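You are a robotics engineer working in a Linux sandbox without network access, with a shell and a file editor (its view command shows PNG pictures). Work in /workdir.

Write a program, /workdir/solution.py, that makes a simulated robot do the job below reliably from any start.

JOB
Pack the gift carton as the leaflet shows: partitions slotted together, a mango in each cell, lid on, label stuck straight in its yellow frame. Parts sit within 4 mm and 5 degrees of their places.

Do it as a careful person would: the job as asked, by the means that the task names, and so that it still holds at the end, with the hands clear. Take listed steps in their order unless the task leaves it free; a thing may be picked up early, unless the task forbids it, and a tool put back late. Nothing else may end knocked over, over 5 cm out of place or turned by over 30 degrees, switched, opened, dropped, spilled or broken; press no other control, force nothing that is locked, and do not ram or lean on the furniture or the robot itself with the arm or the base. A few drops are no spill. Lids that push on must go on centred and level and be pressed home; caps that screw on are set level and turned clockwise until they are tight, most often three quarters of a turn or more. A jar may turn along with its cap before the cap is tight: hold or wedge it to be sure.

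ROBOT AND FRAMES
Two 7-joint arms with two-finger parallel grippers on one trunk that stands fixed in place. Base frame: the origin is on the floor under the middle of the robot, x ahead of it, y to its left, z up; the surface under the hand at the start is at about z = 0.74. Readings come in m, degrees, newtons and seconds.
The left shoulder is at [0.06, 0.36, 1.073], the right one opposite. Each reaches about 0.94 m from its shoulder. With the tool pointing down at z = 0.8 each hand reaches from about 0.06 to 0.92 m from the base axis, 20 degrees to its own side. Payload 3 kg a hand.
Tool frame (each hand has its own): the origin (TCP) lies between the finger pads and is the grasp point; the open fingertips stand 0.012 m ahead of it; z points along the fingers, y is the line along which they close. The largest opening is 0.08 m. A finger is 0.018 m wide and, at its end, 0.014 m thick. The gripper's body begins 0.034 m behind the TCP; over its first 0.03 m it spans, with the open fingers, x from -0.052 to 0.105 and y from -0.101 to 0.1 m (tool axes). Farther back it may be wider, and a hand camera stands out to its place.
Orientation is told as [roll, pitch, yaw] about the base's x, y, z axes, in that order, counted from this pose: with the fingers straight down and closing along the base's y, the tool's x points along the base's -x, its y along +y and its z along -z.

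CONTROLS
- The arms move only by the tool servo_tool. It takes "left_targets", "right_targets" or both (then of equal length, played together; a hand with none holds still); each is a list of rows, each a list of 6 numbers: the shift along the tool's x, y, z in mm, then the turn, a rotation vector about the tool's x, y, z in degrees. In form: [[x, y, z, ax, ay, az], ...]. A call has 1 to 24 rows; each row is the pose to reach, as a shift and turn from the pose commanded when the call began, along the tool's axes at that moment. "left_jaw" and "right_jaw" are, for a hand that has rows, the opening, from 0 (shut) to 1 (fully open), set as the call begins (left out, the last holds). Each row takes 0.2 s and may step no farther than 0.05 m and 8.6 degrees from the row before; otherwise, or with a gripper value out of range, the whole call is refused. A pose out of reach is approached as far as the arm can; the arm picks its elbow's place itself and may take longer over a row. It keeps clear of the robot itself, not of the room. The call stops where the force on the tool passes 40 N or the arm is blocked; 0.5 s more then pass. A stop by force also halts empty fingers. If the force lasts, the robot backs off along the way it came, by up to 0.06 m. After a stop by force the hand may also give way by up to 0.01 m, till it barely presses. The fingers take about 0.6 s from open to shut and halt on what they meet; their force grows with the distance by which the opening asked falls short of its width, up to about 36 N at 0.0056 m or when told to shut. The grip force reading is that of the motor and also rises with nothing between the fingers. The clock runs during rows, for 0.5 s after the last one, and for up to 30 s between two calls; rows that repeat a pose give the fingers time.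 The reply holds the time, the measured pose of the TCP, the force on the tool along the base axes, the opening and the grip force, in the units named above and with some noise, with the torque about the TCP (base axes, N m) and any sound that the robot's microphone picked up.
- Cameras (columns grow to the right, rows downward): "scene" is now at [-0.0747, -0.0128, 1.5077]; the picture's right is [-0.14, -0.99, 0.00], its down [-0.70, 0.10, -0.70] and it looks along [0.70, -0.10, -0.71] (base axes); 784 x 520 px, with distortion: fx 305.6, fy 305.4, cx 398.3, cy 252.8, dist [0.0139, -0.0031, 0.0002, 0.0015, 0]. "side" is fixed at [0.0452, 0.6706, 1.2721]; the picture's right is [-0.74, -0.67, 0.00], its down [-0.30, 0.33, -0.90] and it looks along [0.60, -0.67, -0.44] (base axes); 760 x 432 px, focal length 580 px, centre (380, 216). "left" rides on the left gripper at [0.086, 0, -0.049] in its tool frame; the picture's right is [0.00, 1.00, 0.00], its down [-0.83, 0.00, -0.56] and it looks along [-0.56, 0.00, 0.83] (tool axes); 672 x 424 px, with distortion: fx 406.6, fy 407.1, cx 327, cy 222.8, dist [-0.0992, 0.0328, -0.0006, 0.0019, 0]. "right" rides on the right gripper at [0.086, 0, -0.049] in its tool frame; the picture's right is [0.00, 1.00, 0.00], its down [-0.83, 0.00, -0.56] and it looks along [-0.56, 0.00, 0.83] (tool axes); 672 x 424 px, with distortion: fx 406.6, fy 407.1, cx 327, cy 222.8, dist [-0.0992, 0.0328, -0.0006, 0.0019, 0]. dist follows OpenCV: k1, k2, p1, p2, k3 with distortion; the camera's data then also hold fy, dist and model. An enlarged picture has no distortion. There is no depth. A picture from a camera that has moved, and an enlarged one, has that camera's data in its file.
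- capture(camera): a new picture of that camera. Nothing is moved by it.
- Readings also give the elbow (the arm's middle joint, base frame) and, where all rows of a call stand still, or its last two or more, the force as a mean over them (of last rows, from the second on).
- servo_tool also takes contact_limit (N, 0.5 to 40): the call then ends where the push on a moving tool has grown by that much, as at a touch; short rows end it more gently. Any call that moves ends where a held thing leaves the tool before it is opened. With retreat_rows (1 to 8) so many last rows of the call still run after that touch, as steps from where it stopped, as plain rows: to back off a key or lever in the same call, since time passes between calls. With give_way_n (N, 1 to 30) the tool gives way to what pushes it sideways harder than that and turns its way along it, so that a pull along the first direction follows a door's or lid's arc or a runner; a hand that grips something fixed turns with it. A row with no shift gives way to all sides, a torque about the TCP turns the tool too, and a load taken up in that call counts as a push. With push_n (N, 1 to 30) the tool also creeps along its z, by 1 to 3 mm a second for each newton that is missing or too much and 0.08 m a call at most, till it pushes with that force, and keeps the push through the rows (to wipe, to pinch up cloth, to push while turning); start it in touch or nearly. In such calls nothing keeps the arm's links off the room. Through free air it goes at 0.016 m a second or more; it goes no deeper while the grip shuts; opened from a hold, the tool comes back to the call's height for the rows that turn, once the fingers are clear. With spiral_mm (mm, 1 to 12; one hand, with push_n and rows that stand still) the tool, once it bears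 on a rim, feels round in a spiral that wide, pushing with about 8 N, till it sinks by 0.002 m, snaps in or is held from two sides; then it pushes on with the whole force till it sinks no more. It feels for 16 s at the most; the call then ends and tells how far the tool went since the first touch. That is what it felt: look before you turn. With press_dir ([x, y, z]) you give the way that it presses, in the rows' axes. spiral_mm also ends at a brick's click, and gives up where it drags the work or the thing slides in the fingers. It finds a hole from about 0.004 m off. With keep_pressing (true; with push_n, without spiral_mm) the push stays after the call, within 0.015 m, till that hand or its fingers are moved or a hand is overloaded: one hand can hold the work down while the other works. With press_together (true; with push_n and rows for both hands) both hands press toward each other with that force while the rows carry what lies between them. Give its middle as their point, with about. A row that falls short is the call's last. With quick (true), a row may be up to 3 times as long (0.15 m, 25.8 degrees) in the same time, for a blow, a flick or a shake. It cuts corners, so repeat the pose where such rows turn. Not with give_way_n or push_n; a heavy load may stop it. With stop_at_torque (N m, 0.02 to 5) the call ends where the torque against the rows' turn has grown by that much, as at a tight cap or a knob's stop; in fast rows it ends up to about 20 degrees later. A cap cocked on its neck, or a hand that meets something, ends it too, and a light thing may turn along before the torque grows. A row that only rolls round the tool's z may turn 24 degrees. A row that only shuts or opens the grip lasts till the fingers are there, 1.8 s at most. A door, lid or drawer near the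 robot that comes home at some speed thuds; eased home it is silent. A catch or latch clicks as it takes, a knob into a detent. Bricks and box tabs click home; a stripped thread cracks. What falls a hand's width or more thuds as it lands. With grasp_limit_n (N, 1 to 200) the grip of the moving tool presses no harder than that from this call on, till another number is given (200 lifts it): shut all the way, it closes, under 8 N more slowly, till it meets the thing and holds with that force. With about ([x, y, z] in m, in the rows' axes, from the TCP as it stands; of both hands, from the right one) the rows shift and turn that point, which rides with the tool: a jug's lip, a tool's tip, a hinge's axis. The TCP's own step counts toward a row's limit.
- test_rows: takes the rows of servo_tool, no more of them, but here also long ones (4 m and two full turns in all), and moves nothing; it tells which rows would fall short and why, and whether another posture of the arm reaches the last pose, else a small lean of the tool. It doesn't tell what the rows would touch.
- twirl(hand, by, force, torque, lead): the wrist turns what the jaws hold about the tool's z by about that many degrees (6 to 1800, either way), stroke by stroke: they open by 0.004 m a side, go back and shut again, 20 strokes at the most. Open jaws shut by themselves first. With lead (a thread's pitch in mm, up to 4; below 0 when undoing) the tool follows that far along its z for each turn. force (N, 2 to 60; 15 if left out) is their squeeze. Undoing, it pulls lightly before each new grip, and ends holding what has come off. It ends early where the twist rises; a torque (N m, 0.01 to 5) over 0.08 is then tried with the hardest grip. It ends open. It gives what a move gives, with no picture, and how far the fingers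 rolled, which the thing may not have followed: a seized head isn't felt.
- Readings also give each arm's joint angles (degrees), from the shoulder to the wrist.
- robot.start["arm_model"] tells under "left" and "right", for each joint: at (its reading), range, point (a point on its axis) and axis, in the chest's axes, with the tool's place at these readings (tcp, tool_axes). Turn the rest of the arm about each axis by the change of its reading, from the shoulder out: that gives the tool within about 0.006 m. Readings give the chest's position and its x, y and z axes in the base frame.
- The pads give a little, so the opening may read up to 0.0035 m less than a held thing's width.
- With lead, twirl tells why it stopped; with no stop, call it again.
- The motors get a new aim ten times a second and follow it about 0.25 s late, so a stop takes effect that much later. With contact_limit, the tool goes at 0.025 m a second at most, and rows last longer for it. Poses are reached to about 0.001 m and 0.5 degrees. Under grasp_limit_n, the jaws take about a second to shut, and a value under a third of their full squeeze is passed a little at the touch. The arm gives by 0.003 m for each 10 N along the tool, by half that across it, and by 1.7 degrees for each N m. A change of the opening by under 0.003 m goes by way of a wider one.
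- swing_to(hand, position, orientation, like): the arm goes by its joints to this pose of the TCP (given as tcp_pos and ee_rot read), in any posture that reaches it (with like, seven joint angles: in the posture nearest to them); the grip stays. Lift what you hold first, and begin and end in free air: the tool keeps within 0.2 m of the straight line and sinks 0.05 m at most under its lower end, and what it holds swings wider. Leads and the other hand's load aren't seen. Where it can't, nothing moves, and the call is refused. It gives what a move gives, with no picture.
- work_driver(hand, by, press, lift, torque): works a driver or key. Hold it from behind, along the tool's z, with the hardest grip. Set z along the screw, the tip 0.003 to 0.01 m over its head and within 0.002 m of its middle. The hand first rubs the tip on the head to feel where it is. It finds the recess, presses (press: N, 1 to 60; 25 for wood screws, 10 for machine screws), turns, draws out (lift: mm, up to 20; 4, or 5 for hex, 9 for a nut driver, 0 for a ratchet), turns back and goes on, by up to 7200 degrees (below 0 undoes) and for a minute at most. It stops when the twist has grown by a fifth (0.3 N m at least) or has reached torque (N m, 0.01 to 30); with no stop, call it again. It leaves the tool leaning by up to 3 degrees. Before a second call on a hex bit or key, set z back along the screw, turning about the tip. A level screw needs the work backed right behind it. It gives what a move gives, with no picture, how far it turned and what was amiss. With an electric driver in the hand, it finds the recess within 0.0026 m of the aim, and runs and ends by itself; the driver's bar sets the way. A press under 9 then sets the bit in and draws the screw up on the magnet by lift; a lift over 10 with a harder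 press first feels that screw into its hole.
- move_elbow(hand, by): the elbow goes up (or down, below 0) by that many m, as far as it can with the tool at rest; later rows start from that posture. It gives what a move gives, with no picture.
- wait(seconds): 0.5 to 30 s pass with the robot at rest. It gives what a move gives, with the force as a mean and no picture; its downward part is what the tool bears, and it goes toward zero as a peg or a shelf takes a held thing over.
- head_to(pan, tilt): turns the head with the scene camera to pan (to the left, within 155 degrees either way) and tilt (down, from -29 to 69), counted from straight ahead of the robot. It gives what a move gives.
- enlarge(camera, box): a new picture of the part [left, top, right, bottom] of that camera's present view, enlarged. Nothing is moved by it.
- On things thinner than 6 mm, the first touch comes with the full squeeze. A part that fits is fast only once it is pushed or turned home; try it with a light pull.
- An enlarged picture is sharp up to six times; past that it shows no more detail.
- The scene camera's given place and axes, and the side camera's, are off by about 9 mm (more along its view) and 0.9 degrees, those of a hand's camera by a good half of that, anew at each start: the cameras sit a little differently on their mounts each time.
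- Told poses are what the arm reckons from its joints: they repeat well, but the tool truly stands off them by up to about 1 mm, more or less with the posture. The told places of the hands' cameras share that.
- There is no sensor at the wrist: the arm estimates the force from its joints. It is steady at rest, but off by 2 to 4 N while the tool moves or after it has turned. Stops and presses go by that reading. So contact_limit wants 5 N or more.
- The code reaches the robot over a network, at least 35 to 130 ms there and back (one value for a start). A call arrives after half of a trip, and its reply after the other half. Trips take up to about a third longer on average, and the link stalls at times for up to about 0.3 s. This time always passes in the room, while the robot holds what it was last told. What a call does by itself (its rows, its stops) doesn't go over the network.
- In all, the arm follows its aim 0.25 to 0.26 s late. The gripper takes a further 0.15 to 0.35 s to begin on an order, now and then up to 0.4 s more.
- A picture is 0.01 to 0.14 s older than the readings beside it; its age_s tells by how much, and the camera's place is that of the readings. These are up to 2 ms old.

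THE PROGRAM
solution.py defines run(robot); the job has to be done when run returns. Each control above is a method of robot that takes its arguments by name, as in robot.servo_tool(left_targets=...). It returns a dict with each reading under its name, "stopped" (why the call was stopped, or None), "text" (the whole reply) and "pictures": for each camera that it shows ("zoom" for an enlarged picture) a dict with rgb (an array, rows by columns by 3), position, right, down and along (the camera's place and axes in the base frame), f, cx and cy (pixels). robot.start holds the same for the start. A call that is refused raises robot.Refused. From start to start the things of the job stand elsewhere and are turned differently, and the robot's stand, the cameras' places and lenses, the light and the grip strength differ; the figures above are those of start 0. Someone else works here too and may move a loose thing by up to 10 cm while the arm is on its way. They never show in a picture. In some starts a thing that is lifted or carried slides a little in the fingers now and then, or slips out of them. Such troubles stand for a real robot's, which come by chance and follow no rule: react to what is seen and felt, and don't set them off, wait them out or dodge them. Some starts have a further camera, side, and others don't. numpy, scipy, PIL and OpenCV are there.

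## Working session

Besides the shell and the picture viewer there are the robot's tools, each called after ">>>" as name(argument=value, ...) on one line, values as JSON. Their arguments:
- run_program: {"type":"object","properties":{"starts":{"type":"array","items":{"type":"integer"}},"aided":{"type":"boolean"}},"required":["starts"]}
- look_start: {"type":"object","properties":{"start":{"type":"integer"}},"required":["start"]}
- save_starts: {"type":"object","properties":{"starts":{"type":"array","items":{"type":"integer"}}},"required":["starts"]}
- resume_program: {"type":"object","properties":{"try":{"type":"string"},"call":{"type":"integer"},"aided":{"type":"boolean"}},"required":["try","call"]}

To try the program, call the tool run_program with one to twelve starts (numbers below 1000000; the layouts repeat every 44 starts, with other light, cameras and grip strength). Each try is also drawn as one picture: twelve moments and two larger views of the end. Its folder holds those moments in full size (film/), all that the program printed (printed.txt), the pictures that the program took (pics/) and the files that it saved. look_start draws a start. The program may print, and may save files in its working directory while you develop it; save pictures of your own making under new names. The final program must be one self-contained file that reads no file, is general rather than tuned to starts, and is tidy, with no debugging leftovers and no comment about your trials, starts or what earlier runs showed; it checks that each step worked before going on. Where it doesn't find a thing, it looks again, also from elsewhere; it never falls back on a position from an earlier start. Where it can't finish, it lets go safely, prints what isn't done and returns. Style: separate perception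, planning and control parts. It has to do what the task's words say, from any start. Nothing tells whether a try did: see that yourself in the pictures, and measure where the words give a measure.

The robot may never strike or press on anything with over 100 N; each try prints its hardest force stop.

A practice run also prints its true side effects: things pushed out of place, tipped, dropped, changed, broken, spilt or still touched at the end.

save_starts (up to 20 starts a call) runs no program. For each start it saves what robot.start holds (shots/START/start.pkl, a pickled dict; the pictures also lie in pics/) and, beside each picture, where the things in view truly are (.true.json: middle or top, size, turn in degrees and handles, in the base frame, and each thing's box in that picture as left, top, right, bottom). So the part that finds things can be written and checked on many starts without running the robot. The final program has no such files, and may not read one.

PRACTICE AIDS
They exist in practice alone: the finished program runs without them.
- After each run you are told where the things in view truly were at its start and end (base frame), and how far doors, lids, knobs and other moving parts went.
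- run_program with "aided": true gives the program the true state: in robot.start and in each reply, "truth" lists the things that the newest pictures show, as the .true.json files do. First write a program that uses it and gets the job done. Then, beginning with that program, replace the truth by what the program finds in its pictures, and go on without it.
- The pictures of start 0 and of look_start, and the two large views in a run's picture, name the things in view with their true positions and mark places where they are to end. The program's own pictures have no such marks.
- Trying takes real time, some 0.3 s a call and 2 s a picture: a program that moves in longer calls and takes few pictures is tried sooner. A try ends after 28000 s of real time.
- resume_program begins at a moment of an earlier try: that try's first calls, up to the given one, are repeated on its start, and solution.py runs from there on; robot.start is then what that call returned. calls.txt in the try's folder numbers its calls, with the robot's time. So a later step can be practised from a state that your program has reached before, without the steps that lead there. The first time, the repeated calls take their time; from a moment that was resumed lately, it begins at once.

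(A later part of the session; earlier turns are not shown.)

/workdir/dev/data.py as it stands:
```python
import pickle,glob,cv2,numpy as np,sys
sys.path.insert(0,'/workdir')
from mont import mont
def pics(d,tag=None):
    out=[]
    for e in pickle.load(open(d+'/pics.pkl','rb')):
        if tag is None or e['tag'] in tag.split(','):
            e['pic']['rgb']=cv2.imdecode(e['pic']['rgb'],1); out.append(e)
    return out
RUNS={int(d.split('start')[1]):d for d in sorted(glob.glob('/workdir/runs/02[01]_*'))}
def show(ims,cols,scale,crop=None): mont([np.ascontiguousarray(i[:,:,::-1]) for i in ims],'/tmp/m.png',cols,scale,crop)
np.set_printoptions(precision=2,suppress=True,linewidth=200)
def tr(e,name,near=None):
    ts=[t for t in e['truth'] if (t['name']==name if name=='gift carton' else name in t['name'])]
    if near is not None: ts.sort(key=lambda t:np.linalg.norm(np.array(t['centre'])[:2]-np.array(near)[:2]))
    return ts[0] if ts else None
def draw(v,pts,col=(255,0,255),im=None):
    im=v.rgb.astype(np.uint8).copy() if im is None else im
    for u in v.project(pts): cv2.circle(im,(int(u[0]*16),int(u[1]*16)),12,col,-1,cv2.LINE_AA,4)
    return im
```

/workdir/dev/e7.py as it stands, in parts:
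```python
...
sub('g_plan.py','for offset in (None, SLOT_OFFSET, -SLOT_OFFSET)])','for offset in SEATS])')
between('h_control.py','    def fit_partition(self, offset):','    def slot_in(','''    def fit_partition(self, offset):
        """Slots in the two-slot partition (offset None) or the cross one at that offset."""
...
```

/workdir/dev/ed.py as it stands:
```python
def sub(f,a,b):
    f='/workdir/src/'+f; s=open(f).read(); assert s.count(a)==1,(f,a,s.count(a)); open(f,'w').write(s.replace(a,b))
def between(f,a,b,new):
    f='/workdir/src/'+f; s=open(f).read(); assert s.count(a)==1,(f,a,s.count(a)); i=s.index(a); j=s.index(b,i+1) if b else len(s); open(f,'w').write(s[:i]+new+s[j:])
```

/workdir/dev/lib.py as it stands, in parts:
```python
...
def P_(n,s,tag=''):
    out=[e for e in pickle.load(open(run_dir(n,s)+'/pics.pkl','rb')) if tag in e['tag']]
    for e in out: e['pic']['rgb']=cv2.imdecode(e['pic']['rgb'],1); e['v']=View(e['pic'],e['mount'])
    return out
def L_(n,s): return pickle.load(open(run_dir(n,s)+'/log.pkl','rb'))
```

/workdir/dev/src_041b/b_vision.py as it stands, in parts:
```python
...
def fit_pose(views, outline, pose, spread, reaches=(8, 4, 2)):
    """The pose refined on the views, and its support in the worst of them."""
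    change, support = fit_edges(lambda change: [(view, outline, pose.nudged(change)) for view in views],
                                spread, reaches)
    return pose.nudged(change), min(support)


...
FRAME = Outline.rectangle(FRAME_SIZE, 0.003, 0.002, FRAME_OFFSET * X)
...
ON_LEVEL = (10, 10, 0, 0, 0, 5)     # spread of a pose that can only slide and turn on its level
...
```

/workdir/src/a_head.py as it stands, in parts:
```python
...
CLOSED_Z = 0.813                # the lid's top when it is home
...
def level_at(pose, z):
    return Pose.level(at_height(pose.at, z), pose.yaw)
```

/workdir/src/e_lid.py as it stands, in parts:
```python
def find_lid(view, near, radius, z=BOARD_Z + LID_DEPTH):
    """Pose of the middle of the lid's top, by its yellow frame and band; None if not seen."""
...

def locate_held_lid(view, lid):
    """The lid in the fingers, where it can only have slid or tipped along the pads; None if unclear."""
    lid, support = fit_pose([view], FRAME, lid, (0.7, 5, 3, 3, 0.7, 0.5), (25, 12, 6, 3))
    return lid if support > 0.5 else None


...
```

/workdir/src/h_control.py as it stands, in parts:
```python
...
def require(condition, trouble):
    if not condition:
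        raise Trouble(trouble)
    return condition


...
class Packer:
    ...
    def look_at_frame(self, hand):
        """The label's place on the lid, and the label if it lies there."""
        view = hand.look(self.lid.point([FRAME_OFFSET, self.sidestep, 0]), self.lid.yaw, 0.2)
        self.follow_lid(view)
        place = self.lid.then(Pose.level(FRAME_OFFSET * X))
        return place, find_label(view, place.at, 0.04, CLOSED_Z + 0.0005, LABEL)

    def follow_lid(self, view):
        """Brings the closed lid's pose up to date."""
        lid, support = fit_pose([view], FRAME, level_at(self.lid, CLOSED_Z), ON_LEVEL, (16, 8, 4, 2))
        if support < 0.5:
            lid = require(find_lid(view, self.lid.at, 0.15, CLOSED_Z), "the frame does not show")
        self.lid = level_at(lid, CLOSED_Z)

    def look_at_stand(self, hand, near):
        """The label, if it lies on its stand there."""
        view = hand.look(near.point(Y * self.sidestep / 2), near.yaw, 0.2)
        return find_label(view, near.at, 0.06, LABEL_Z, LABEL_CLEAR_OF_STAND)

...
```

```bash
cd /workdir; cat dev/ed.py; cat dev/x_label.py; cat dev/log.py; cat dev/r_lab2.py; cat dev/t23.py; cat last.sh
```

```text
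def sub(f,a,b):
    f='/workdir/src/'+f; s=open(f).read(); assert s.count(a)==1,(f,a,s.count(a)); open(f,'w').write(s.replace(a,b))
def between(f,a,b,new):
    f='/workdir/src/'+f; s=open(f).read(); assert s.count(a)==1,(f,a,s.count(a)); i=s.index(a); j=s.index(b,i+1) if b else len(s); open(f,'w').write(s[:i]+new+s[j:])
def _watch(packer):
    global locate_landed_label, locate_held_label
    L, H = locate_landed_label, locate_held_label
    def locate_landed_label(*a):
        m = L(*a); print(m and (*(m.at[:2]*1000).round(1).tolist(), round(m.yaw, 1)), end=' '); return m
    def locate_held_label(*a):
        p = H(*a); print('pinch', a[2].end, a[2].skew, p and np.round([p.free*1000, p.aside*1000, p.skew], 1)); return p
def _main(packer):
    _watch(packer); packer.get_bearings()
    packer.persist("lid", packer.close_lid, 3)
    packer.persist("label", packer.stick_label, 2)


# ---- dev logging ----
import pickle, sys as _sys
class _Spy:
    def __init__(s, robot):
        s.robot = robot; s.start = robot.start; s.Refused = robot.Refused; s.log = []; s.pics = []; s.last = robot.start; s.note('start', robot.start)
    def where(s):
        f = _sys._getframe(); out = []
        while f:
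            if f.f_code.co_filename == _Spy.where.__code__.co_filename and f.f_code.co_name not in ('where', 'call', 'run', 'attempt', 'persist', '<lambda>', 'servo', 'follow', 'trace'): out.append(f.f_code.co_name)
            f = f.f_back
        return '/'.join(out[::-1])
    def note(s, tag, r): s.log.append((tag, {k: v for k, v in r.items() if k not in ('pictures', 'arm_model')}))
    def __getattr__(s, name):
        def call(**kw):
            r = getattr(s.robot, name)(**kw); tag = s.where(); s.note(tag, r)
            if name == 'capture':
                cam = kw['camera']; p = dict(r['pictures'][cam]); p['rgb'] = cv2.imencode('.png', p['rgb'])[1]; h = s.packer.hands[cam]
                s.pics.append(dict(tag=tag, cam=cam, pic=p, p=h.tool.at, R=h.tool.axes, w=h.width, truth=r.get('truth', []), mount=h.mount, call=len(s.log) - 1, carton=s.packer.carton and tuple(s.packer.carton)))
            return r
        return call
def run(robot):
    spy = _Spy(robot); spy.packer = Packer(spy)
    try: _main(spy.packer)
    finally:
        pickle.dump(spy.log, open('log.pkl', 'wb')); pickle.dump(spy.pics, open('pics.pkl', 'wb'))
def _main(packer): packer.run()
def _watch(packer):
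    global locate_landed_label, locate_held_label
    L, H = locate_landed_label, locate_held_label
    def locate_landed_label(*a):
        m = L(*a); print('miss', m and ((m.at[:2]*1000).round(1).tolist(), round(m.yaw, 1)), end=' '); return m
    def locate_held_label(*a):
        p = H(*a); print('pinch', a[2].end, round(a[2].free*1000), a[2].skew, p and np.round([p.free*1000, p.aside*1000, p.skew], 1)); return p
def _main(packer):
    _restore(packer); _watch(packer)
    packer.stand = Pose.level([.7974, -.2606, LABEL_Z], 0.3)
    packer.persist("label", packer.stick_label, 2)
from clean import *
n=int(sys.argv[1]); ims=[]
for s in map(int,sys.argv[2].split(',')):
    st=state(n,s); c=Pose(*map(np.array,st['c'])); lid=lid_seat(c); c0=first_frame_look(n,s); out=[]; mine=[]
    for call,cam,p in CP(n,s):
        if call<c0: continue
        v=View(p,np.array(st['m'][cam]))
        if call<=c0+3: lid,_=fit_pose([v],FRAME,lid,ON_LEVEL,(16,8,4,2)); continue
        if cam=='right' and p['position'][2]<.93 and apart(p['position'],lid.at)<.2:
            l2,sup=fit_pose([v],FRAME.only(FRAME.points[:,1]<0),lid,ON_LEVEL,(24,12,6,3))
            m=locate_landed_label(v,lid); out.append(f"[{call} z{p['position'][2]*1000:.0f} lid{((l2.at-lid.at)[:2]*1000).round(1)} "+(f"{(m.at[:2]*1000).round(1)} {m.yaw:.1f}]" if m else 'None]'))
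            if m: last=draw(v,l2.then(Pose.level(FRAME_OFFSET*X)).then(m).point(LABEL.points))
        elif cam=='right' and apart(p['position'],lid.at)<.2 and len(mine)==0:
            l2,sup=fit_pose([v],FRAME,lid,ON_LEVEL,(16,8,4,2)); pl=l2.then(Pose.level(FRAME_OFFSET*X)); lab=find_label(v,pl.at,.04,CLOSED_Z+.0005,LABEL)
            if lab: m=pl.inverse().then(lab); out.append(f"final lid{((l2.at-lid.at)[:2]*1000).round(1)} {(m.at[:2]*1000).round(1)} {m.yaw:.1f}"); mine=[last,p['rgb']]
    ims+=mine; print(s,*out)
show(ims,4,.55)
#!/bin/bash
# usage: last.sh [skip] [count] [cols] [scale] [run]
R=${5:-$(ls -d runs/* | sort | tail -1)}
F=$(ls $R/pics/*.png | grep -v '/000_' | tail -n +$((${1:-0}+1)) | head -${2:-8})
echo $R $(for f in $F; do basename $f; done)
python3 mont.py /tmp/m.png ${3:-2} ${4:-1.0} $F
```

```bash
cd /workdir/dev; python - <<'E'
from ed import *
between('h_control.py','    def follow_lid(self, view):','    def look_at_stand','')
sub('h_control.py','''        self.follow_lid(view)
''','''        self.lid = require(follow_closed_lid(view, self.lid), "the frame does not show")
''')
sub('e_lid.py','''def locate_held_lid(view, lid):''','''def follow_closed_lid(view, lid):
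    """The lid on the carton, where it was last seen or wherever its frame fits better; None if it does not show."""
    starts = filter(None, (lid, find_lid(view, lid.at, 0.15, CLOSED_Z)))
    fits = [fit_pose([view], FRAME, level_at(start, CLOSED_Z), ON_LEVEL, (16, 8, 4, 2)) for start in starts]
    lid, support = max(fits, key=lambda fit: fit[1])
    return lid if support > 0.5 else None


def locate_held_lid(view, lid):''')
E
cd ..; grep -n follow_lid src/*.py; ./build.sh dev dev/x_label.py
```

```text
1944 solution.py
```

>>> run_program(starts=[112,117,150,118,109,146,147], aided=true)

```text
start 112: the program ran to its end; ended at 184 s after 125 calls; force stops 0; side effects: none; picture: runs/053_start112/film.png
truly, at the start (base frame, m): two-slot partition middle [0.695, 0.205, 0.774], turned 0.0 degrees; one-slot partition middle [0.695, 0.24, 0.774], turned 0.0 degrees; one-slot partition middle [0.695, 0.275, 0.774], turned 0.0 degrees; gift mango middle [0.585, 0.345, 0.773], turned 2.0 degrees; gift mango middle [0.586, 0.444, 0.773], turned 175.0 degrees; gift mango middle [0.7, 0.352, 0.772], turned -4.0 degrees; gift mango middle [0.703, 0.435, 0.773], turned 1.0 degrees; gift mango middle [0.821, 0.355, 0.773], turned -178.0 degrees; gift mango middle [0.82, 0.436, 0.773], turned -4.0 degrees; carton lid middle [0.603, -0.346, 0.773], turned -87.0 degrees; class label middle [0.847, -0.26, 0.808], turned -90.0 degrees; gift carton middle [0.695, 0.04, 0.779], turned -90.0 degrees; gift carton board middle [0.695, 0.04, 0.774], turned -90.0 degrees; gift carton leaflet middle [0.991, -0.016, 0.873], turned -91.0 degrees
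truly, at the end (base frame, m): two-slot partition middle [0.695, 0.205, 0.774], turned 0.0 degrees; one-slot partition middle [0.695, 0.24, 0.774], turned 0.0 degrees; one-slot partition middle [0.695, 0.275, 0.774], turned 0.0 degrees; gift mango middle [0.585, 0.345, 0.773], turned 2.0 degrees; gift mango middle [0.586, 0.444, 0.773], turned 174.0 degrees; gift mango middle [0.7, 0.352, 0.772], turned -4.0 degrees; gift mango middle [0.703, 0.435, 0.773], turned 1.0 degrees; gift mango middle [0.821, 0.355, 0.773], turned -178.0 degrees; gift mango middle [0.82, 0.436, 0.773], turned -4.0 degrees; carton lid middle [0.696, 0.044, 0.81], turned -90.0 degrees; class label middle [0.629, 0.044, 0.813], turned -90.0 degrees; gift carton middle [0.695, 0.043, 0.779], turned -90.0 degrees; gift carton board middle [0.695, 0.04, 0.774], turned -90.0 degrees; gift carton leaflet middle [0.991, -0.016, 0.873], turned -91.0 degrees; folded orange t-shirt middle [0.693, 0.658, 0.769], turned -89.0 degrees; folded orange t-shirt middle [0.687, 0.663, 0.75], turned -91.0 degrees
pinch 1 17 [57.1 -1.4 18.1]
(-0.8, -1.3, -0.0) (-0.8, -1.3, -0.0) (-1.3, -1.2, 0.5) (-0.2, -1.1, -1.0) The label is 1.4 mm and 0.2 degrees off its place.

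start 117: the program ran to its end; ended at 191 s after 131 calls; force stops 0; side effects: none; picture: runs/053_start117/film.png
truly, at the start (base frame, m): two-slot partition middle [0.695, 0.205, 0.774], turned 0.0 degrees; one-slot partition middle [0.695, 0.24, 0.774], turned 0.0 degrees; one-slot partition middle [0.695, 0.275, 0.774], turned 0.0 degrees; gift mango middle [0.585, 0.345, 0.773], turned 2.0 degrees; gift mango middle [0.586, 0.444, 0.773], turned 175.0 degrees; gift mango middle [0.7, 0.352, 0.772], turned -4.0 degrees; gift mango middle [0.703, 0.435, 0.773], turned 1.0 degrees; gift mango middle [0.821, 0.355, 0.773], turned -178.0 degrees; gift mango middle [0.82, 0.436, 0.773], turned -4.0 degrees; carton lid middle [0.635, -0.283, 0.774], turned 89.0 degrees; class label middle [0.847, -0.26, 0.808], turned -90.0 degrees; gift carton middle [0.695, 0.04, 0.779], turned -90.0 degrees; gift carton board middle [0.695, 0.04, 0.774], turned -90.0 degrees; folded orange t-shirt middle [0.693, 0.658, 0.769], turned -89.0 degrees; folded orange t-shirt middle [0.687, 0.663, 0.75], turned -91.0 degrees; gift carton leaflet middle [0.985, 0.04, 0.873], turned -90.0 degrees
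truly, at the end (base frame, m): two-slot partition middle [0.695, 0.205, 0.774], turned 0.0 degrees; one-slot partition middle [0.695, 0.24, 0.774], turned 0.0 degrees; one-slot partition middle [0.695, 0.275, 0.774], turned 0.0 degrees; gift mango middle [0.585, 0.345, 0.773], turned 2.0 degrees; gift mango middle [0.586, 0.444, 0.773], turned 175.0 degrees; gift mango middle [0.7, 0.352, 0.772], turned -4.0 degrees; gift mango middle [0.703, 0.435, 0.773], turned 1.0 degrees; gift mango middle [0.821, 0.355, 0.773], turned -178.0 degrees; gift mango middle [0.82, 0.436, 0.773], turned -4.0 degrees; carton lid middle [0.698, 0.047, 0.81], turned -92.0 degrees; class label middle [0.632, 0.048, 0.814], turned -91.0 degrees; gift carton middle [0.697, 0.048, 0.779], turned -92.0 degrees; gift carton board middle [0.695, 0.04, 0.774], turned -90.0 degrees; gift carton leaflet middle [0.985, 0.04, 0.873], turned -90.0 degrees; folded orange t-shirt middle [0.693, 0.658, 0.769], turned -89.0 degrees; folded orange t-shirt middle [0.687, 0.663, 0.75], turned -91.0 degrees
pinch 1 17 [57.  -0.6 17.8]
(-0.7, -1.8, 0.0) (-0.5, -1.8, 0.0) (-0.8, -1.7, 0.5) (-0.8, -1.7, 0.5) (-0.8, -1.7, 0.5) (-1.1, -1.7, 1.0) The label is 1.5 mm and 0.0 degrees off its place.

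start 150: the program ran to its end; ended at 183 s after 121 calls; force stops 0; side effects: none; picture: runs/053_start150/film.png
truly, at the start (base frame, m): two-slot partition middle [0.695, 0.155, 0.774], turned 0.0 degrees; one-slot partition middle [0.695, 0.19, 0.774], turned 0.0 degrees; one-slot partition middle [0.695, 0.225, 0.774], turned 0.0 degrees; gift mango middle [0.585, 0.295, 0.773], turned 2.0 degrees; gift mango middle [0.586, 0.394, 0.773], turned 175.0 degrees; gift mango middle [0.7, 0.302, 0.772], turned -4.0 degrees; gift mango middle [0.703, 0.385, 0.773], turned 1.0 degrees; gift mango middle [0.821, 0.304, 0.773], turned -178.0 degrees; gift mango middle [0.82, 0.385, 0.773], turned -4.0 degrees; carton lid middle [0.681, -0.311, 0.774], turned 91.0 degrees; class label middle [0.847, -0.31, 0.808], turned -90.0 degrees; gift carton middle [0.695, -0.01, 0.779], turned -90.0 degrees; gift carton board middle [0.695, -0.01, 0.774], turned -90.0 degrees; folded orange t-shirt middle [0.694, 0.607, 0.769], turned -89.0 degrees; folded orange t-shirt middle [0.688, 0.613, 0.75], turned -91.0 degrees; gift carton leaflet middle [0.985, -0.01, 0.873], turned -90.0 degrees
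truly, at the end (base frame, m): two-slot partition middle [0.695, 0.155, 0.774], turned 0.0 degrees; one-slot partition middle [0.695, 0.19, 0.774], turned 0.0 degrees; one-slot partition middle [0.695, 0.225, 0.774], turned 0.0 degrees; gift mango middle [0.585, 0.295, 0.773], turned 2.0 degrees; gift mango middle [0.586, 0.394, 0.773], turned 175.0 degrees; gift mango middle [0.7, 0.302, 0.772], turned -4.0 degrees; gift mango middle [0.703, 0.385, 0.773], turned 1.0 degrees; gift mango middle [0.821, 0.304, 0.773], turned -178.0 degrees; gift mango middle [0.82, 0.385, 0.773], turned -4.0 degrees; carton lid middle [0.695, -0.008, 0.81], turned -90.0 degrees; class label middle [0.629, -0.009, 0.813], turned -90.0 degrees; gift carton middle [0.695, -0.009, 0.779], turned -90.0 degrees; gift carton board middle [0.695, -0.01, 0.774], turned -90.0 degrees; gift carton leaflet middle [0.985, -0.01, 0.873], turned -90.0 degrees; folded orange t-shirt middle [0.694, 0.607, 0.769], turned -89.0 degrees; folded orange t-shirt middle [0.688, 0.613, 0.75], turned -91.0 degrees
pinch 1 13 [56.2  0.8 13.3]
(0.2, -0.9, 1.0) The label is 1.0 mm and 0.0 degrees off its place.

start 118: the program ran to its end; ended at 184 s after 119 calls; force stops 0; side effects: none; picture: runs/053_start118/film.png
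truly, at the start (base frame, m): two-slot partition middle [0.695, 0.055, 0.774], turned 0.0 degrees; one-slot partition middle [0.695, 0.09, 0.774], turned 0.0 degrees; one-slot partition middle [0.695, 0.125, 0.774], turned 0.0 degrees; gift mango middle [0.585, 0.195, 0.773], turned 2.0 degrees; gift mango middle [0.586, 0.294, 0.773], turned 175.0 degrees; gift mango middle [0.7, 0.202, 0.772], turned -4.0 degrees; gift mango middle [0.703, 0.285, 0.773], turned 1.0 degrees; gift mango middle [0.821, 0.204, 0.773], turned -178.0 degrees; gift mango middle [0.82, 0.285, 0.773], turned -4.0 degrees; carton lid middle [0.637, -0.456, 0.774], turned 10.0 degrees; class label middle [0.847, -0.41, 0.808], turned -90.0 degrees; gift carton middle [0.695, -0.11, 0.779], turned -90.0 degrees; gift carton board middle [0.695, -0.11, 0.774], turned -90.0 degrees; folded orange t-shirt middle [0.694, 0.507, 0.769], turned -89.0 degrees; folded orange t-shirt middle [0.688, 0.513, 0.75], turned -91.0 degrees
truly, at the end (base frame, m): two-slot partition middle [0.695, 0.055, 0.774], turned 0.0 degrees; one-slot partition middle [0.695, 0.09, 0.774], turned 0.0 degrees; one-slot partition middle [0.695, 0.125, 0.774], turned 0.0 degrees; gift mango middle [0.585, 0.195, 0.773], turned 1.0 degrees; gift mango middle [0.586, 0.294, 0.773], turned 174.0 degrees; gift mango middle [0.702, 0.195, 0.773], turned -5.0 degrees; gift mango middle [0.703, 0.285, 0.773], turned 0.0 degrees; gift mango middle [0.821, 0.204, 0.773], turned -179.0 degrees; gift mango middle [0.82, 0.285, 0.773], turned -5.0 degrees; carton lid middle [0.694, -0.107, 0.81], turned -90.0 degrees; class label middle [0.628, -0.109, 0.813], turned -90.0 degrees; gift carton middle [0.694, -0.108, 0.779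], turned -91.0 degrees; gift carton board middle [0.695, -0.11, 0.774], turned -90.0 degrees; folded orange t-shirt middle [0.694, 0.507, 0.769], turned -89.0 degrees; folded orange t-shirt middle [0.688, 0.513, 0.75], turned -91.0 degrees; gift carton leaflet middle [0.988, -0.171, 0.873], turned -91.0 degrees
pinch 1 6 [54.4  0.1  6.9]
(-0.3, 0.6, 0.5) The label is 1.6 mm and 0.0 degrees off its place.

start 109: the program ran to its end; ended at 177 s after 123 calls; force stops 0; side effects: none; picture: runs/053_start109/film.png
truly, at the start (base frame, m): two-slot partition middle [0.695, 0.105, 0.774], turned 0.0 degrees; one-slot partition middle [0.695, 0.14, 0.774], turned 0.0 degrees; one-slot partition middle [0.695, 0.175, 0.774], turned 0.0 degrees; gift mango middle [0.585, 0.245, 0.773], turned 2.0 degrees; gift mango middle [0.586, 0.344, 0.773], turned 175.0 degrees; gift mango middle [0.7, 0.252, 0.772], turned -4.0 degrees; gift mango middle [0.703, 0.335, 0.773], turned 1.0 degrees; gift mango middle [0.821, 0.254, 0.773], turned -178.0 degrees; gift mango middle [0.82, 0.335, 0.773], turned -4.0 degrees; carton lid middle [0.567, -0.373, 0.774], turned -131.0 degrees; class label middle [0.847, -0.36, 0.808], turned -90.0 degrees; gift carton middle [0.695, -0.06, 0.779], turned -90.0 degrees; gift carton board middle [0.695, -0.06, 0.774], turned -90.0 degrees; gift carton leaflet middle [0.985, -0.06, 0.873], turned -90.0 degrees
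truly, at the end (base frame, m): two-slot partition middle [0.695, 0.105, 0.774], turned 0.0 degrees; one-slot partition middle [0.695, 0.14, 0.774], turned 0.0 degrees; one-slot partition middle [0.695, 0.175, 0.774], turned 0.0 degrees; gift mango middle [0.585, 0.245, 0.773], turned 2.0 degrees; gift mango middle [0.586, 0.344, 0.773], turned 175.0 degrees; gift mango middle [0.7, 0.252, 0.772], turned -4.0 degrees; gift mango middle [0.703, 0.335, 0.773], turned 1.0 degrees; gift mango middle [0.821, 0.254, 0.773], turned -178.0 degrees; gift mango middle [0.82, 0.335, 0.773], turned -4.0 degrees; carton lid middle [0.696, -0.058, 0.81], turned -90.0 degrees; class label middle [0.63, -0.058, 0.813], turned -91.0 degrees; gift carton middle [0.695, -0.059, 0.779], turned -90.0 degrees; gift carton board middle [0.695, -0.06, 0.774], turned -90.0 degrees; folded orange t-shirt middle [0.694, 0.557, 0.769], turned -89.0 degrees; gift carton leaflet middle [0.985, -0.06, 0.873], turned -90.0 degrees; folded orange t-shirt middle [0.688, 0.563, 0.75], turned -91.0 degrees
pinch 1 8 [55.8 -0.9  9. ]
(-1.8, 0.3, 0.5) (-1.3, 0.8, 0.5) (0.4, -0.4, -1.5) The label is 0.1 mm and 0.3 degrees off its place.

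start 146: the program ran to its end; ended at 168 s after 108 calls; force stops 0; side effects: none; picture: runs/053_start146/film.png
truly, at the start (base frame, m): two-slot partition middle [0.645, 0.205, 0.774], turned 0.0 degrees; one-slot partition middle [0.645, 0.24, 0.774], turned 0.0 degrees; one-slot partition middle [0.645, 0.275, 0.774], turned 0.0 degrees; gift mango middle [0.535, 0.345, 0.773], turned 2.0 degrees; gift mango middle [0.536, 0.444, 0.773], turned 175.0 degrees; gift mango middle [0.65, 0.352, 0.772], turned -4.0 degrees; gift mango middle [0.653, 0.435, 0.773], turned 1.0 degrees; gift mango middle [0.771, 0.355, 0.773], turned -178.0 degrees; gift mango middle [0.77, 0.436, 0.773], turned -4.0 degrees; carton lid middle [0.64, -0.338, 0.774], turned -3.0 degrees; class label middle [0.797, -0.26, 0.808], turned -90.0 degrees; gift carton middle [0.645, 0.04, 0.779], turned -90.0 degrees; gift carton board middle [0.645, 0.04, 0.774], turned -90.0 degrees; gift carton leaflet middle [0.935, 0.04, 0.873], turned -90.0 degrees; folded orange t-shirt middle [0.643, 0.658, 0.769], turned -89.0 degrees
truly, at the end (base frame, m): two-slot partition middle [0.645, 0.205, 0.774], turned 0.0 degrees; one-slot partition middle [0.645, 0.24, 0.774], turned 0.0 degrees; one-slot partition middle [0.645, 0.275, 0.774], turned 0.0 degrees; gift mango middle [0.535, 0.345, 0.773], turned 2.0 degrees; gift mango middle [0.536, 0.444, 0.773], turned 175.0 degrees; gift mango middle [0.65, 0.352, 0.772], turned -4.0 degrees; gift mango middle [0.653, 0.435, 0.773], turned 1.0 degrees; gift mango middle [0.771, 0.355, 0.773], turned -178.0 degrees; gift mango middle [0.77, 0.436, 0.773], turned -4.0 degrees; carton lid middle [0.647, 0.041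, 0.81], turned -90.0 degrees; class label middle [0.582, 0.048, 0.814], turned -90.0 degrees; folded orange t-shirt middle [0.643, 0.658, 0.769], turned -89.0 degrees; folded orange t-shirt middle [0.637, 0.663, 0.75], turned -91.0 degrees
pinch 1 5 [54.9  1.5  6.1]
(0.5, 0.0, -0.0) label: it does not lie on the lid
label: the label is not on its stand

start 147: the program ran to its end; ended at 178 s after 123 calls; force stops 1, the hardest at 40 N; side effects: none; picture: runs/053_start147/film.png
truly, at the start (base frame, m): two-slot partition middle [0.645, 0.005, 0.774], turned 0.0 degrees; one-slot partition middle [0.645, 0.04, 0.774], turned 0.0 degrees; one-slot partition middle [0.645, 0.075, 0.774], turned 0.0 degrees; gift mango middle [0.535, 0.145, 0.773], turned 2.0 degrees; gift mango middle [0.536, 0.244, 0.773], turned 175.0 degrees; gift mango middle [0.65, 0.152, 0.772], turned -4.0 degrees; gift mango middle [0.653, 0.235, 0.773], turned 1.0 degrees; gift mango middle [0.771, 0.154, 0.773], turned -178.0 degrees; gift mango middle [0.77, 0.235, 0.773], turned -4.0 degrees; carton lid middle [0.596, -0.505, 0.774], turned -101.0 degrees; class label middle [0.797, -0.46, 0.808], turned -90.0 degrees; gift carton middle [0.645, -0.16, 0.779], turned -90.0 degrees; gift carton board middle [0.645, -0.16, 0.774], turned -90.0 degrees; folded orange t-shirt middle [0.644, 0.457, 0.769], turned -89.0 degrees; folded orange t-shirt middle [0.638, 0.463, 0.75], turned -91.0 degrees; gift carton leaflet middle [0.941, -0.145, 0.873], turned -91.0 degrees
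truly, at the end (base frame, m): two-slot partition middle [0.645, 0.005, 0.774], turned 0.0 degrees; one-slot partition middle [0.645, 0.04, 0.774], turned 0.0 degrees; one-slot partition middle [0.645, 0.075, 0.774], turned 0.0 degrees; gift mango middle [0.535, 0.145, 0.773], turned 2.0 degrees; gift mango middle [0.536, 0.244, 0.773], turned 175.0 degrees; gift mango middle [0.65, 0.152, 0.772], turned -4.0 degrees; gift mango middle [0.653, 0.235, 0.773], turned 1.0 degrees; gift mango middle [0.771, 0.154, 0.773], turned -178.0 degrees; gift mango middle [0.77, 0.235, 0.773], turned -4.0 degrees; carton lid middle [0.646, -0.161, 0.81], turned -90.0 degrees; class label middle [0.58, -0.161, 0.813], turned -92.0 degrees; gift carton middle [0.645, -0.161, 0.779], turned -90.0 degrees; gift carton board middle [0.645, -0.16, 0.774], turned -90.0 degrees; folded orange t-shirt middle [0.644, 0.457, 0.769], turned -89.0 degrees; folded orange t-shirt middle [0.638, 0.463, 0.75], turned -91.0 degrees; gift carton leaflet middle [0.941, -0.145, 0.873], turned -91.0 degrees
pinch 1 0 [56.3 -0.4  0.4]
(-2.2, 1.1, 1.5) (-1.3, 0.8, 0.5) (-0.1, 0.2, -1.0) The label is 0.6 mm and 1.7 degrees off its place.
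```

```bash
cd /workdir/dev; cat sl.py; cat lib.py; python - <<'E'
from lib import *
for s in (147,):
    L=L_(53,s)
    for i,(tag,r) in enumerate(L):
        if r.get('stopped') and 'touch' not in str(r['stopped']): print(s,i,tag,str(r['stopped'])[:150], r['right_tcp_pos'], r['right_ft_force'])
E
```

```text
from lib import *
def show_log(n,s,a,b,names,side,only=None):
    for i,(tag,r) in enumerate(L_(n,s)):
        if a<=i<=b and 't' in r and (only is None or any(k in tag for k in only)):
            p=np.array(r[side+'_tcp_pos']); out=[]
            for name in names.split(','):
                ts=[t for t in r['truth'] if (name==t['name'] if name=='gift carton' else name in t['name'])]
                t=min(ts,key=lambda t:np.linalg.norm(np.array(t['centre'])-p)) if ts else None
                out.append(t and f"{(np.array(t['centre'])*1000).round().astype(int)} {t['yaw']:.0f} t{t['tilt']}")
            print(i,tag[-26:],f"{r['t']:.0f}",(p*1000).round().astype(int),r[side+'_gripper_width'],np.round(r[side+'_ft_force']).astype(int),(r['stopped'] or '')[:7],*out)
if __name__=='__main__':
    a=sys.argv; show_log(int(a[1]),int(a[2]),int(a[3]),int(a[4]),a[5],a[6],a[7].split(',') if len(a)>7 else None)
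import sys,time,glob; sys.path.insert(0,'/workdir/dev')
from data import *
for f in sorted(glob.glob('/workdir/src/[a-g]_*.py')): exec(compile(open(f).read(),f,'exec'))
np.set_printoptions(precision=2,suppress=True,linewidth=200)
M=pickle.load(open('/workdir/dev/mounts.pkl','rb'))
def V(s,e): return View(e['pic'],M.get((s,e['cam']),np.zeros(6)))
def run_dir(n,s): return glob.glob(f'/workdir/runs/{n:03d}_start{s}')[0]
def P_(n,s,tag=''):
    out=[e for e in pickle.load(open(run_dir(n,s)+'/pics.pkl','rb')) if tag in e['tag']]
    for e in out: e['pic']['rgb']=cv2.imdecode(e['pic']['rgb'],1); e['v']=View(e['pic'],e['mount'])
    return out
def L_(n,s): return pickle.load(open(run_dir(n,s)+'/log.pkl','rb'))
147 50 _main/close_lid/feel stopped in row 6 (right hand): the force on the tool changed by as much as was asked; the commanded pose now lies on the row's line, as far along as t [0.6444, -0.1595, 0.8286] [-1.2, 0.3, 2.3]
147 69 _main/stick_label/take_label/shut stopped in row 1 (right hand): the force on the tool passed its limit at 40 N (the readings are from after the stop); the commanded pose is now the me [0.7966, -0.4356, 0.8217] [-2.7, 0.0, -1.2]
147 103 _main/stick_label/feel stopped in row 4 (right hand): the force on the tool changed by as much as was asked; the commanded pose now lies on the row's line, as far along as t [0.5687, -0.1603, 0.8254] [-0.9, 1.5, 0.4]
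147 106 _main/stick_label/feel stopped in row 4 (right hand): the force on the tool changed by as much as was asked; the commanded pose now lies on the row's line, as far along as t [0.5915, -0.1613, 0.8256] [0.2, -1.3, 1.8]
147 109 _main/stick_label/feel stopped in row 4 (right hand): the force on the tool changed by as much as was asked; the commanded pose now lies on the row's line, as far along as t [0.5901, -0.1826, 0.8256] [0.2, -1.4, 2.3]
147 112 _main/stick_label/feel stopped in row 4 (right hand): the force on the tool changed by as much as was asked; the commanded pose now lies on the row's line, as far along as t [0.569, -0.1811, 0.8256] [-1.7, 1.2, 1.5]
147 115 _main/stick_label/feel stopped in row 4 (right hand): the force on the tool changed by as much as was asked; the commanded pose now lies on the row's line, as far along as t [0.5703, -0.1394, 0.8255] [-0.3, -0.7, 2.6]
147 118 _main/stick_label/feel stopped in row 4 (right hand): the force on the tool changed by as much as was asked; the commanded pose now lies on the row's line, as far along as t [0.592, -0.1396, 0.8255] [-0.9, 0.5, 2.0]
```

```bash
cd /workdir/dev; python sl.py 53 147 63 74 "label" right; echo; python sl.py 53 146 60 100 "label,lid" right | cut -c1-190;  echo; python sl.py 53 117 48 76 "label,lid" right | cut -c1-190
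```

```text
63 ok_at_stand/look/travel/go 99 [ 782 -460  933] 0.0385 [-3 -1 -2]  [ 797 -460  808] -90 t0
65 /stick_label/take_label/go 102 [ 796 -413  877] 0.0403 [-2 -2 -1]  [ 797 -460  808] -90 t0
66 /stick_label/take_label/go 103 [ 795 -415  837] 0.0403 [-2 -1 -2]  [ 797 -460  808] -90 t0
67 label/take_label/settle/go 104 [ 797 -437  818] 0.0403 [-2 -1 -2]  [ 797 -460  808] -90 t0
68 label/take_label/settle/go 105 [ 796 -437  818] 0.0403 [-2  0 -2]  [ 797 -460  808] -90 t0
69 tick_label/take_label/shut 107 [ 797 -436  822] 0.0003 [-3  0 -1] stopped [ 797 -466  816] -90 t0
70 /stick_label/take_label/go 110 [ 797 -455  872] 0.0003 [-2 -2 -2]  [ 798 -479  850] -90 t43
71 k_label/take_label/rise/go 111 [ 796 -456  945] 0.0003 [-2  0 -3]  [ 797 -479  923] -90 t43
72 l/take_label/show_label/go 115 [ 578 -160 1004] 0.0003 [-2  0  0]  [ 578 -133  983] 90 t141
73 /show_label/look/travel/go 118 [ 578 -160 1003] 0.0003 [-3  0  0]  [ 579 -134  983] 90 t142

60 abel/search/look/travel/go 96 [ 701 -262 1022] 0.0388 [-2  3 -1]  [ 797 -260  808] -90 t0 [646  40 810] -90 t0
62 ok_at_stand/look/travel/go 98 [ 784 -260  945] 0.0388 [-2  0 -1]  [ 797 -260  808] -90 t0 [646  40 810] -90 t0
63 ok_at_stand/look/travel/go 99 [ 784 -261  933] 0.0388 [-3  1 -2]  [ 797 -260  808] -90 t0 [646  40 810] -90 t0
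65 /stick_label/take_label/go 102 [ 797 -214  878] 0.0397 [-1  2  1]  [ 797 -260  808] -90 t0 [646  40 810] -90 t0
66 /stick_label/take_label/go 104 [ 796 -215  837] 0.0397 [-3 -2 -2]  [ 797 -260  808] -90 t0 [646  40 810] -90 t0
67 label/take_label/settle/go 105 [ 796 -236  819] 0.0397 [-1  0 -2]  [ 797 -260  808] -90 t0 [646  40 810] -90 t0
68 label/take_label/settle/go 106 [ 798 -237  818] 0.0397 [-3 -1 -1]  [ 797 -260  808] -90 t0 [646  40 810] -90 t0
69 tick_label/take_label/shut 107 [ 798 -234  820] 0.0004 [0 5 1]  [ 797 -246  830] -88 t76 [646  40 810] -90 t0
70 /stick_label/take_label/go 110 [ 797 -257  868] 0.0006 [-2 -3  0]  [ 797 -280  848] -91 t43 [646  40 810] -90 t0
71 k_label/take_label/rise/go 111 [ 797 -257  945] 0.0006 [-3  0 -1]  [ 797 -280  924] -91 t43 [646  40 810] -90 t0
72 l/take_label/show_label/go 115 [ 581   40 1003] 0.0006 [-2  2  0]  [578  65 983] 98 t142 [646  40 810] -90 t0
73 /show_label/look/travel/go 118 [ 581   39 1003] 0.0006 [0 1 0]  [578  65 983] 98 t142 [646  40 810] -90 t0
75 /show_label/park/travel/go 121 [ 581   40 1003] 0.0006 [-4  2  0]  [578  66 983] 98 t142 [646  40 810] -90 t0
76 take_label/show_label/park 122 [ 581   40 1002] 0.0006 [-2  2  0]  [578  65 983] 98 t142 [646  40 810] -90 t0
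77 ok_at_frame/look/travel/go 124 [566  40 945] 0.0006 [-4  0 -1]  [563  40 913] -177 t90 [646  40 810] -90 t0
78 ok_at_frame/look/travel/go 125 [567  39 938] 0.0006 [-2  1  0]  [563  39 906] -179 t90 [646  40 810] -90 t0
80 n/stick_label/lay_label/go 128 [582  31 956] 0.0004 [-3  0  1]  [581  18 926] -91 t67 [646  40 810] -90 t0
81 _label/lay_label/settle/go 129 [580  31 883] 0.0006 [-1 -1  1]  [580  18 853] -91 t67 [646  40 810] -90 t0
82 _label/lay_label/settle/go 130 [582  31 884] 0.0006 [-3  1  1]  [581  18 854] -92 t67 [646  40 810] -90 t0
83 main/stick_label/lay_label 133 [582  50 837] 0.0006 [-3 -1  0]  [581  27 826] -90 t2 [647  39 810] -90 t0
85 ck_label/lay_label/release 134 [582  50 837] 0.0049 [-1 -1 -1]  [581  29 826] -90 t2 [647  40 810] -90 t0
86 main/stick_label/lay_label 135 [581  56 837] 0.0108 [-3  0  1]  [581  33 827] -90 t9 [647  40 810] -90 t0
87 main/stick_label/lay_label 136 [581  59 837] 0.0169 [-3  2 -1]  [581  37 827] -90 t20 [647  40 810] -90 t0
88 main/stick_label/lay_label 138 [581  62 834] 0.023 [-2  2  1]  [581  42 825] -89 t18 [647  40 810] -90 t0
89 main/stick_label/lay_label 139 [581  64 831] 0.0279 [-2  0  2]  [581  46 824] -89 t17 [647  41 810] -90 t0
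90 main/stick_label/lay_label 140 [581  68 828] 0.0338 [-3  2  0]  [582  48 814] -90 t3 [647  41 810] -90 t0
91 n/stick_label/lay_label/go 142 [582  67 858] 0.0338 [-2  1  0]  [582  48 814] -90 t3 [647  41 810] -90 t0
92 _frame/look/travel/rise/go 143 [581  67 945] 0.0338 [-2  1  0]  [582  48 814] -90 t3 [647  41 810] -90 t0
93 ok_at_frame/look/travel/go 144 [568  39 944] 0.0338 [-2  1 -1]  [582  48 814] -90 t3 [647  41 810] -90 t0
94 ok_at_frame/look/travel/go 145 [567  40 938] 0.0338 [-5  0  0]  [582  48 814] -90 t3 [647  41 810] -90 t0
96 _hands/park/travel/rise/go 147 [567  40 945] 0.0338 [-4  0  0]  [582  48 814] -90 t3 [647  41 810] -90 t0
97 clear_hands/park/travel/go 151 [ 446 -499 1051] 0.0338 [-3  0 -1]  [582  48 814] -90 t3 [647  41 810] -90 t0
98 _main/clear_hands/park 152 [ 450 -500 1050] 0.0338 [-4  2  0]  [582  48 814] -90 t3 [647  41 810] -90 t0
99 ok_at_frame/look/travel/go 156 [568  80 946] 0.0338 [-2  0  0]  [582  48 814] -90 t3 [647  41 810] -90 t0
100 ok_at_frame/look/travel/go 157 [568  80 937] 0.0338 [-2  0  0]  [582  48 814] -90 t3 [647  41 810] -90 t0

49 _main/close_lid/settle/go 89 [701  31 876] 0.0134 [1 7 0]  [ 847 -260  808] -90 t0 [700  31 856] -90 t4
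50 _main/close_lid/settle/go 90 [701  32 876] 0.0134 [1 6 0]  [ 847 -260  808] -90 t0 [700  32 856] -90 t4
51 _main/close_lid 92 [694  39 844] 0.0134 [-1  2  1]  [ 847 -260  808] -90 t0 [694  38 825] -90 t1
52 _main/close_lid/feel 95 [695  39 830] 0.0134 [ 2  0 -2] stopped [ 847 -260  808] -90 t0 [695  38 811] -90 t0
53 _main/close_lid/release 96 [695  39 829] 0.0384 [ 1  0 -2]  [ 847 -260  808] -90 t0 [695  38 810] -90 t0
54 s_home/look/travel/rise/go 97 [696  39 946] 0.0384 [ 1  0 -2]  [ 847 -260  808] -90 t0 [695  38 810] -90 t0
55 lid_is_home/look/travel/go 100 [614  38 944] 0.0384 [ 2 -1 -2]  [ 847 -260  808] -90 t0 [695  38 810] -90 t0
56 lid_is_home/look/travel/go 101 [615  38 938] 0.0384 [ 2 -3 -2]  [ 847 -260  808] -90 t0 [695  38 810] -90 t0
58 ok_at_frame/look/travel/go 102 [616  36 944] 0.0384 [ 0 -2 -4]  [ 847 -260  808] -90 t0 [695  38 810] -90 t0
59 ok_at_frame/look/travel/go 103 [614  36 938] 0.0384 [ 0 -2 -1]  [ 847 -260  808] -90 t0 [695  38 810] -90 t0
61 search/look/travel/rise/go 105 [614  37 945] 0.0384 [ 2 -3 -4]  [ 847 -260  808] -90 t0 [695  38 810] -90 t0
62 abel/search/look/travel/go 108 [ 752 -260 1021] 0.0384 [ 0 -2 -2]  [ 847 -260  808] -90 t0 [695  38 810] -90 t0
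64 ok_at_stand/look/travel/go 110 [ 833 -262  944] 0.0384 [ 0 -2 -3]  [ 847 -260  808] -90 t0 [695  38 810] -90 t0
65 ok_at_stand/look/travel/go 111 [ 832 -261  934] 0.0384 [ 0 -2  0]  [ 847 -260  808] -90 t0 [695  38 810] -90 t0
67 /stick_label/take_label/go 115 [ 844 -215  879] 0.0394 [-1 -4  1]  [ 847 -260  808] -90 t0 [695  38 810] -90 t0
68 /stick_label/take_label/go 116 [ 842 -214  839] 0.0394 [ 0 -4  3]  [ 847 -260  808] -90 t0 [695  39 810] -90 t0
69 label/take_label/settle/go 117 [ 844 -237  820] 0.0394 [ 0 -4  1]  [ 847 -260  808] -90 t0 [695  38 810] -90 t0
70 label/take_label/settle/go 118 [ 844 -238  820] 0.0394 [-3 -3  1]  [ 847 -260  808] -90 t0 [695  38 810] -90 t0
71 tick_label/take_label/shut 119 [ 843 -236  822] 0.0003 [-2 -2  5]  [ 847 -266  816] -90 t0 [695  40 810] -90 t0
72 /stick_label/take_label/go 122 [ 843 -258  869] 0.0003 [-3 -2  0]  [ 848 -282  847] -90 t43 [695  40 810] -90 t0
73 k_label/take_label/rise/go 123 [ 843 -258  945] 0.0003 [-1 -2  0]  [ 848 -281  923] -90 t43 [695  40 810] -90 t0
74 l/take_label/show_label/go 127 [ 630   38 1003] 0.0003 [ 1 -1 -3]  [624  64 983] 112 t142 [695  40 810] -90 t0
75 /show_label/look/travel/go 130 [ 630   37 1002] 0.0003 [ 1 -4 -1]  [624  64 982] 112 t142 [695  40 810] -90 t0
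```

```bash
cd /workdir/dev; python - <<'E'
from lib import *
for s in (146,147,150,118,109,112,117):
    L=L_(53,s); print(s)
    i0=[i for i,(t,r) in enumerate(L) if 'lay_label/release' in t][0]
    for i in range(i0-2,i0+7):
        tag,r=L[i]
        if 't' not in r or 'truth' not in r: continue
        lab=[t for t in r['truth'] if 'label' in t['name']][0]; lid=[t for t in r['truth'] if 'lid' in t['name']][0]
        c=np.array(lid['centre'])+[-.066,0,0]
        print('  ',i,tag[-14:],((np.array(r['right_tcp_pos'])-c)*1000).round(1),r['right_gripper_width'],((np.array(lab['centre'])-c)*1000).round(1),lab['tilt'],lab['yaw'])
print(lab)
E
```

```text
146
   83 abel/lay_label [ 0.5 11.2 26.9] 0.0006 [  0. -12.  16.] 2 -90.0
   85 _label/release [ 0.5 10.5 27. ] 0.0049 [  0. -11.  16.] 2 -90.0
   86 abel/lay_label [ 0.2 16.1 27.2] 0.0108 [ 0. -7. 17.] 9 -90.0
   87 abel/lay_label [ 0.4 18.9 27.2] 0.0169 [ 0. -3. 17.] 20 -90.0
   88 abel/lay_label [ 0.2 22.2 24.5] 0.023 [ 0.  2. 15.] 18 -89.0
   89 abel/lay_label [ 0.3 23.2 21.1] 0.0279 [ 0.  5. 14.] 17 -89.0
   90 abel/lay_label [ 0.4 26.7 17.6] 0.0338 [1. 7. 4.] 3 -90.0
   91 l/lay_label/go [ 0.6 26.4 48. ] 0.0338 [1. 7. 4.] 3 -90.0
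147
   87 abel/lay_label [ 0.9 11.2 28.7] 0.0003 [ -0. -11.  17.] 8 -92.0
   89 _label/release [ 0.8 11.3 28.7] 0.0049 [ -0. -10.  17.] 8 -92.0
   90 abel/lay_label [ 0.2 17.  29. ] 0.0109 [-0. -6. 17.] 16 -92.0
   91 abel/lay_label [ 1.  18.8 27.6] 0.0168 [-0. -4. 16.] 22 -92.0
   92 abel/lay_label [ 0.6 21.4 26.7] 0.0227 [-0. -1. 10.] 10 -92.0
   93 abel/lay_label [ 1.3 24.6 20.2] 0.028 [-0.  0.  3.] 0 -92.0
   94 abel/lay_label [ 0.8 27.4 17.1] 0.0339 [-0.  0.  3.] 0 -92.0
   95 l/lay_label/go [ 0.4 27.2 47.3] 0.0339 [-0.  0.  3.] 0 -92.0
150
   85 abel/lay_label [-1.2 10.  28. ] 0.0004 [  0. -13.  16.] 6 -90.0
   87 _label/release [-1.1  9.9 27.9] 0.005 [  0. -12.  16.] 6 -90.0
   88 abel/lay_label [-0.7 15.2 28.2] 0.0109 [ 1. -8. 16.] 12 -90.0
   89 abel/lay_label [-0.7 17.7 28.2] 0.0168 [ 0. -5. 16.] 26 -90.0
   90 abel/lay_label [-0.8 20.  26.3] 0.0229 [ 0. -2. 10.] 6 -90.0
   91 abel/lay_label [-0.7 22.3 21.9] 0.0279 [ 0. -1.  3.] 0 -90.0
   92 abel/lay_label [-0.6 24.7 18.1] 0.0339 [ 0. -1.  3.] 0 -90.0
   93 l/lay_label/go [-0.7 25.  47.7] 0.0339 [ 0. -1.  3.] 0 -90.0
118
   83 abel/lay_label [-0.4 12.6 26. ] 0.0004 [  0. -11.  15.] 5 -90.0
   85 _label/release [-0.5 10.2 26.6] 0.0004 [  0. -13.  16.] 5 -90.0
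   86 abel/lay_label [-0.5 16.2 26.6] 0.0113 [ 1. -7. 17.] 18 -90.0
   87 abel/lay_label [-0.1 18.  26.7] 0.0175 [ 0. -5. 15.] 20 -90.0
   88 abel/lay_label [-0.5 20.8 24.8] 0.0234 [ 0. -2.  8.] 8 -90.0
   89 abel/lay_label [-0.5 24.  20.5] 0.0284 [ 0. -2.  3.] 0 -90.0
   90 abel/lay_label [-0.5 27.2 17.6] 0.0344 [ 0. -2.  3.] 0 -90.0
   91 l/lay_label/go [-0.4 27.  47.8] 0.0344 [ 0. -2.  3.] 0 -90.0
109
   87 abel/lay_label [-2.3 11.9 28.3] 0.0003 [  0. -11.  16.] 7 -90.0
   89 _label/release [-2.6 11.  27.7] 0.0049 [  0. -11.  16.] 5 -90.0
   90 abel/lay_label [-2.5 16.2 28.1] 0.0109 [ 0. -7. 16.] 12 -90.0
   91 abel/lay_label [-2.1 19.  28. ] 0.0168 [ 0. -4. 15.] 22 -91.0
   92 abel/lay_label [-2.2 21.9 26.4] 0.023 [ 0. -1.  9.] 10 -91.0
   93 abel/lay_label [-1.6 23.9 21. ] 0.0279 [0. 0. 3.] 0 -91.0
   94 abel/lay_label [-2.3 27.  18.1] 0.0338 [0. 0. 3.] 0 -91.0
   95 l/lay_label/go [-2.  27.  47.9] 0.0338 [0. 0. 3.] 0 -91.0
112
   89 abel/lay_label [-5.6 11.3 28.7] 0.0004 [ -1. -12.  16.] 7 -90.0
   91 _label/release [-5.6  9.5 28.9] 0.0048 [ -1. -12.  16.] 7 -90.0
   92 abel/lay_label [-5.8 15.1 28.4] 0.0107 [-1. -8. 16.] 12 -90.0
   93 abel/lay_label [-5.6 18.5 29. ] 0.0166 [-1. -4. 16.] 23 -91.0
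   94 abel/lay_label [-5.8 20.6 26.9] 0.0229 [-1. -2. 11.] 11 -90.0
   95 abel/lay_label [-5.8 23.6 23.1] 0.0278 [-1.  0.  3.] 0 -90.0
   96 abel/lay_label [-5.9 27.1 18.2] 0.0337 [-1.  0.  3.] 0 -90.0
   97 l/lay_label/go [-6.2 26.6 47.9] 0.0337 [-1.  0.  3.] 0 -90.0
117
   95 abel/lay_label [-4.2 10.9 28.9] 0.0003 [ -1. -12.  17.] 9 -91.0
   97 _label/release [-4.3  9.2 26.6] 0.0048 [ -1. -11.  16.] 2 -91.0
   98 abel/lay_label [-4.4 13.6 28.9] 0.0109 [-1. -8. 15.] 2 -91.0
   99 abel/lay_label [-4.7 16.3 29.1] 0.017 [-1. -5. 13.] 2 -91.0
   100 abel/lay_label [-4.3 20.8 26.8] 0.023 [-1. -1.  9.] 2 -91.0
   101 abel/lay_label [-4.5 22.5 21.6] 0.0278 [-1.  0.  4.] 2 -91.0
   102 abel/lay_label [-3.6 25.2 19.6] 0.0339 [-1.  0.  4.] 2 -91.0
   103 l/lay_label/go [-3.6 25.2 49.3] 0.0339 [-1.  0.  4.] 2 -91.0
{'name': 'class label', 'centre': [0.631, 0.047, 0.814], 'size': [0.07, 0.044, 0.0], 'yaw': -91.0, 'tilt': 2, 'foot_top_z': [0.813, 0.815]}
```

```bash
cd /workdir/dev; cat mv.py | head -30; python - <<'E'
from lib import *
ims=[]
for s in (146,150,118,147):
    P=P_(53,s,'lay_label'); ims.append(P[-1]['pic']['rgb'][100:424,130:560])
show(ims,2,1.3)
E
ls ../runs/053_start146 ../runs/053_start146/film
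```

```text
from lib import *
# print the calls round which a named thing moved
n,s,name=int(sys.argv[1]),int(sys.argv[2]),sys.argv[3]; last=None; L=L_(n,s)
for i,(tag,r) in enumerate(L):
    ts=[t for t in r.get('truth',[]) if t['name']==name]
    if not ts: continue
    c=np.array(ts[0]['centre'])
    if last is not None and np.linalg.norm(c-last[1])>0.005:
        print(last[0],'->',i,tag[-50:],(last[1]*1000).round(),(c*1000).round(),ts[0]['yaw'],ts[0]['tilt'],np.array(r.get('left_tcp_pos',0)),np.array(r.get('right_tcp_pos',0)),r.get('stopped'))
    last=(i,c)
../runs/053_start146:
calls.txt
film
film.png
log.pkl
pics
pics.pkl
printed.txt
solution.py

../runs/053_start146/film:
00_0s.png
01_13s.png
02_33s.png
03_43s.png
04_54s.png
05_72s.png
06_83s.png
07_102s.png
08_118s.png
09_133s.png
10_159s.png
11_168s.png
```

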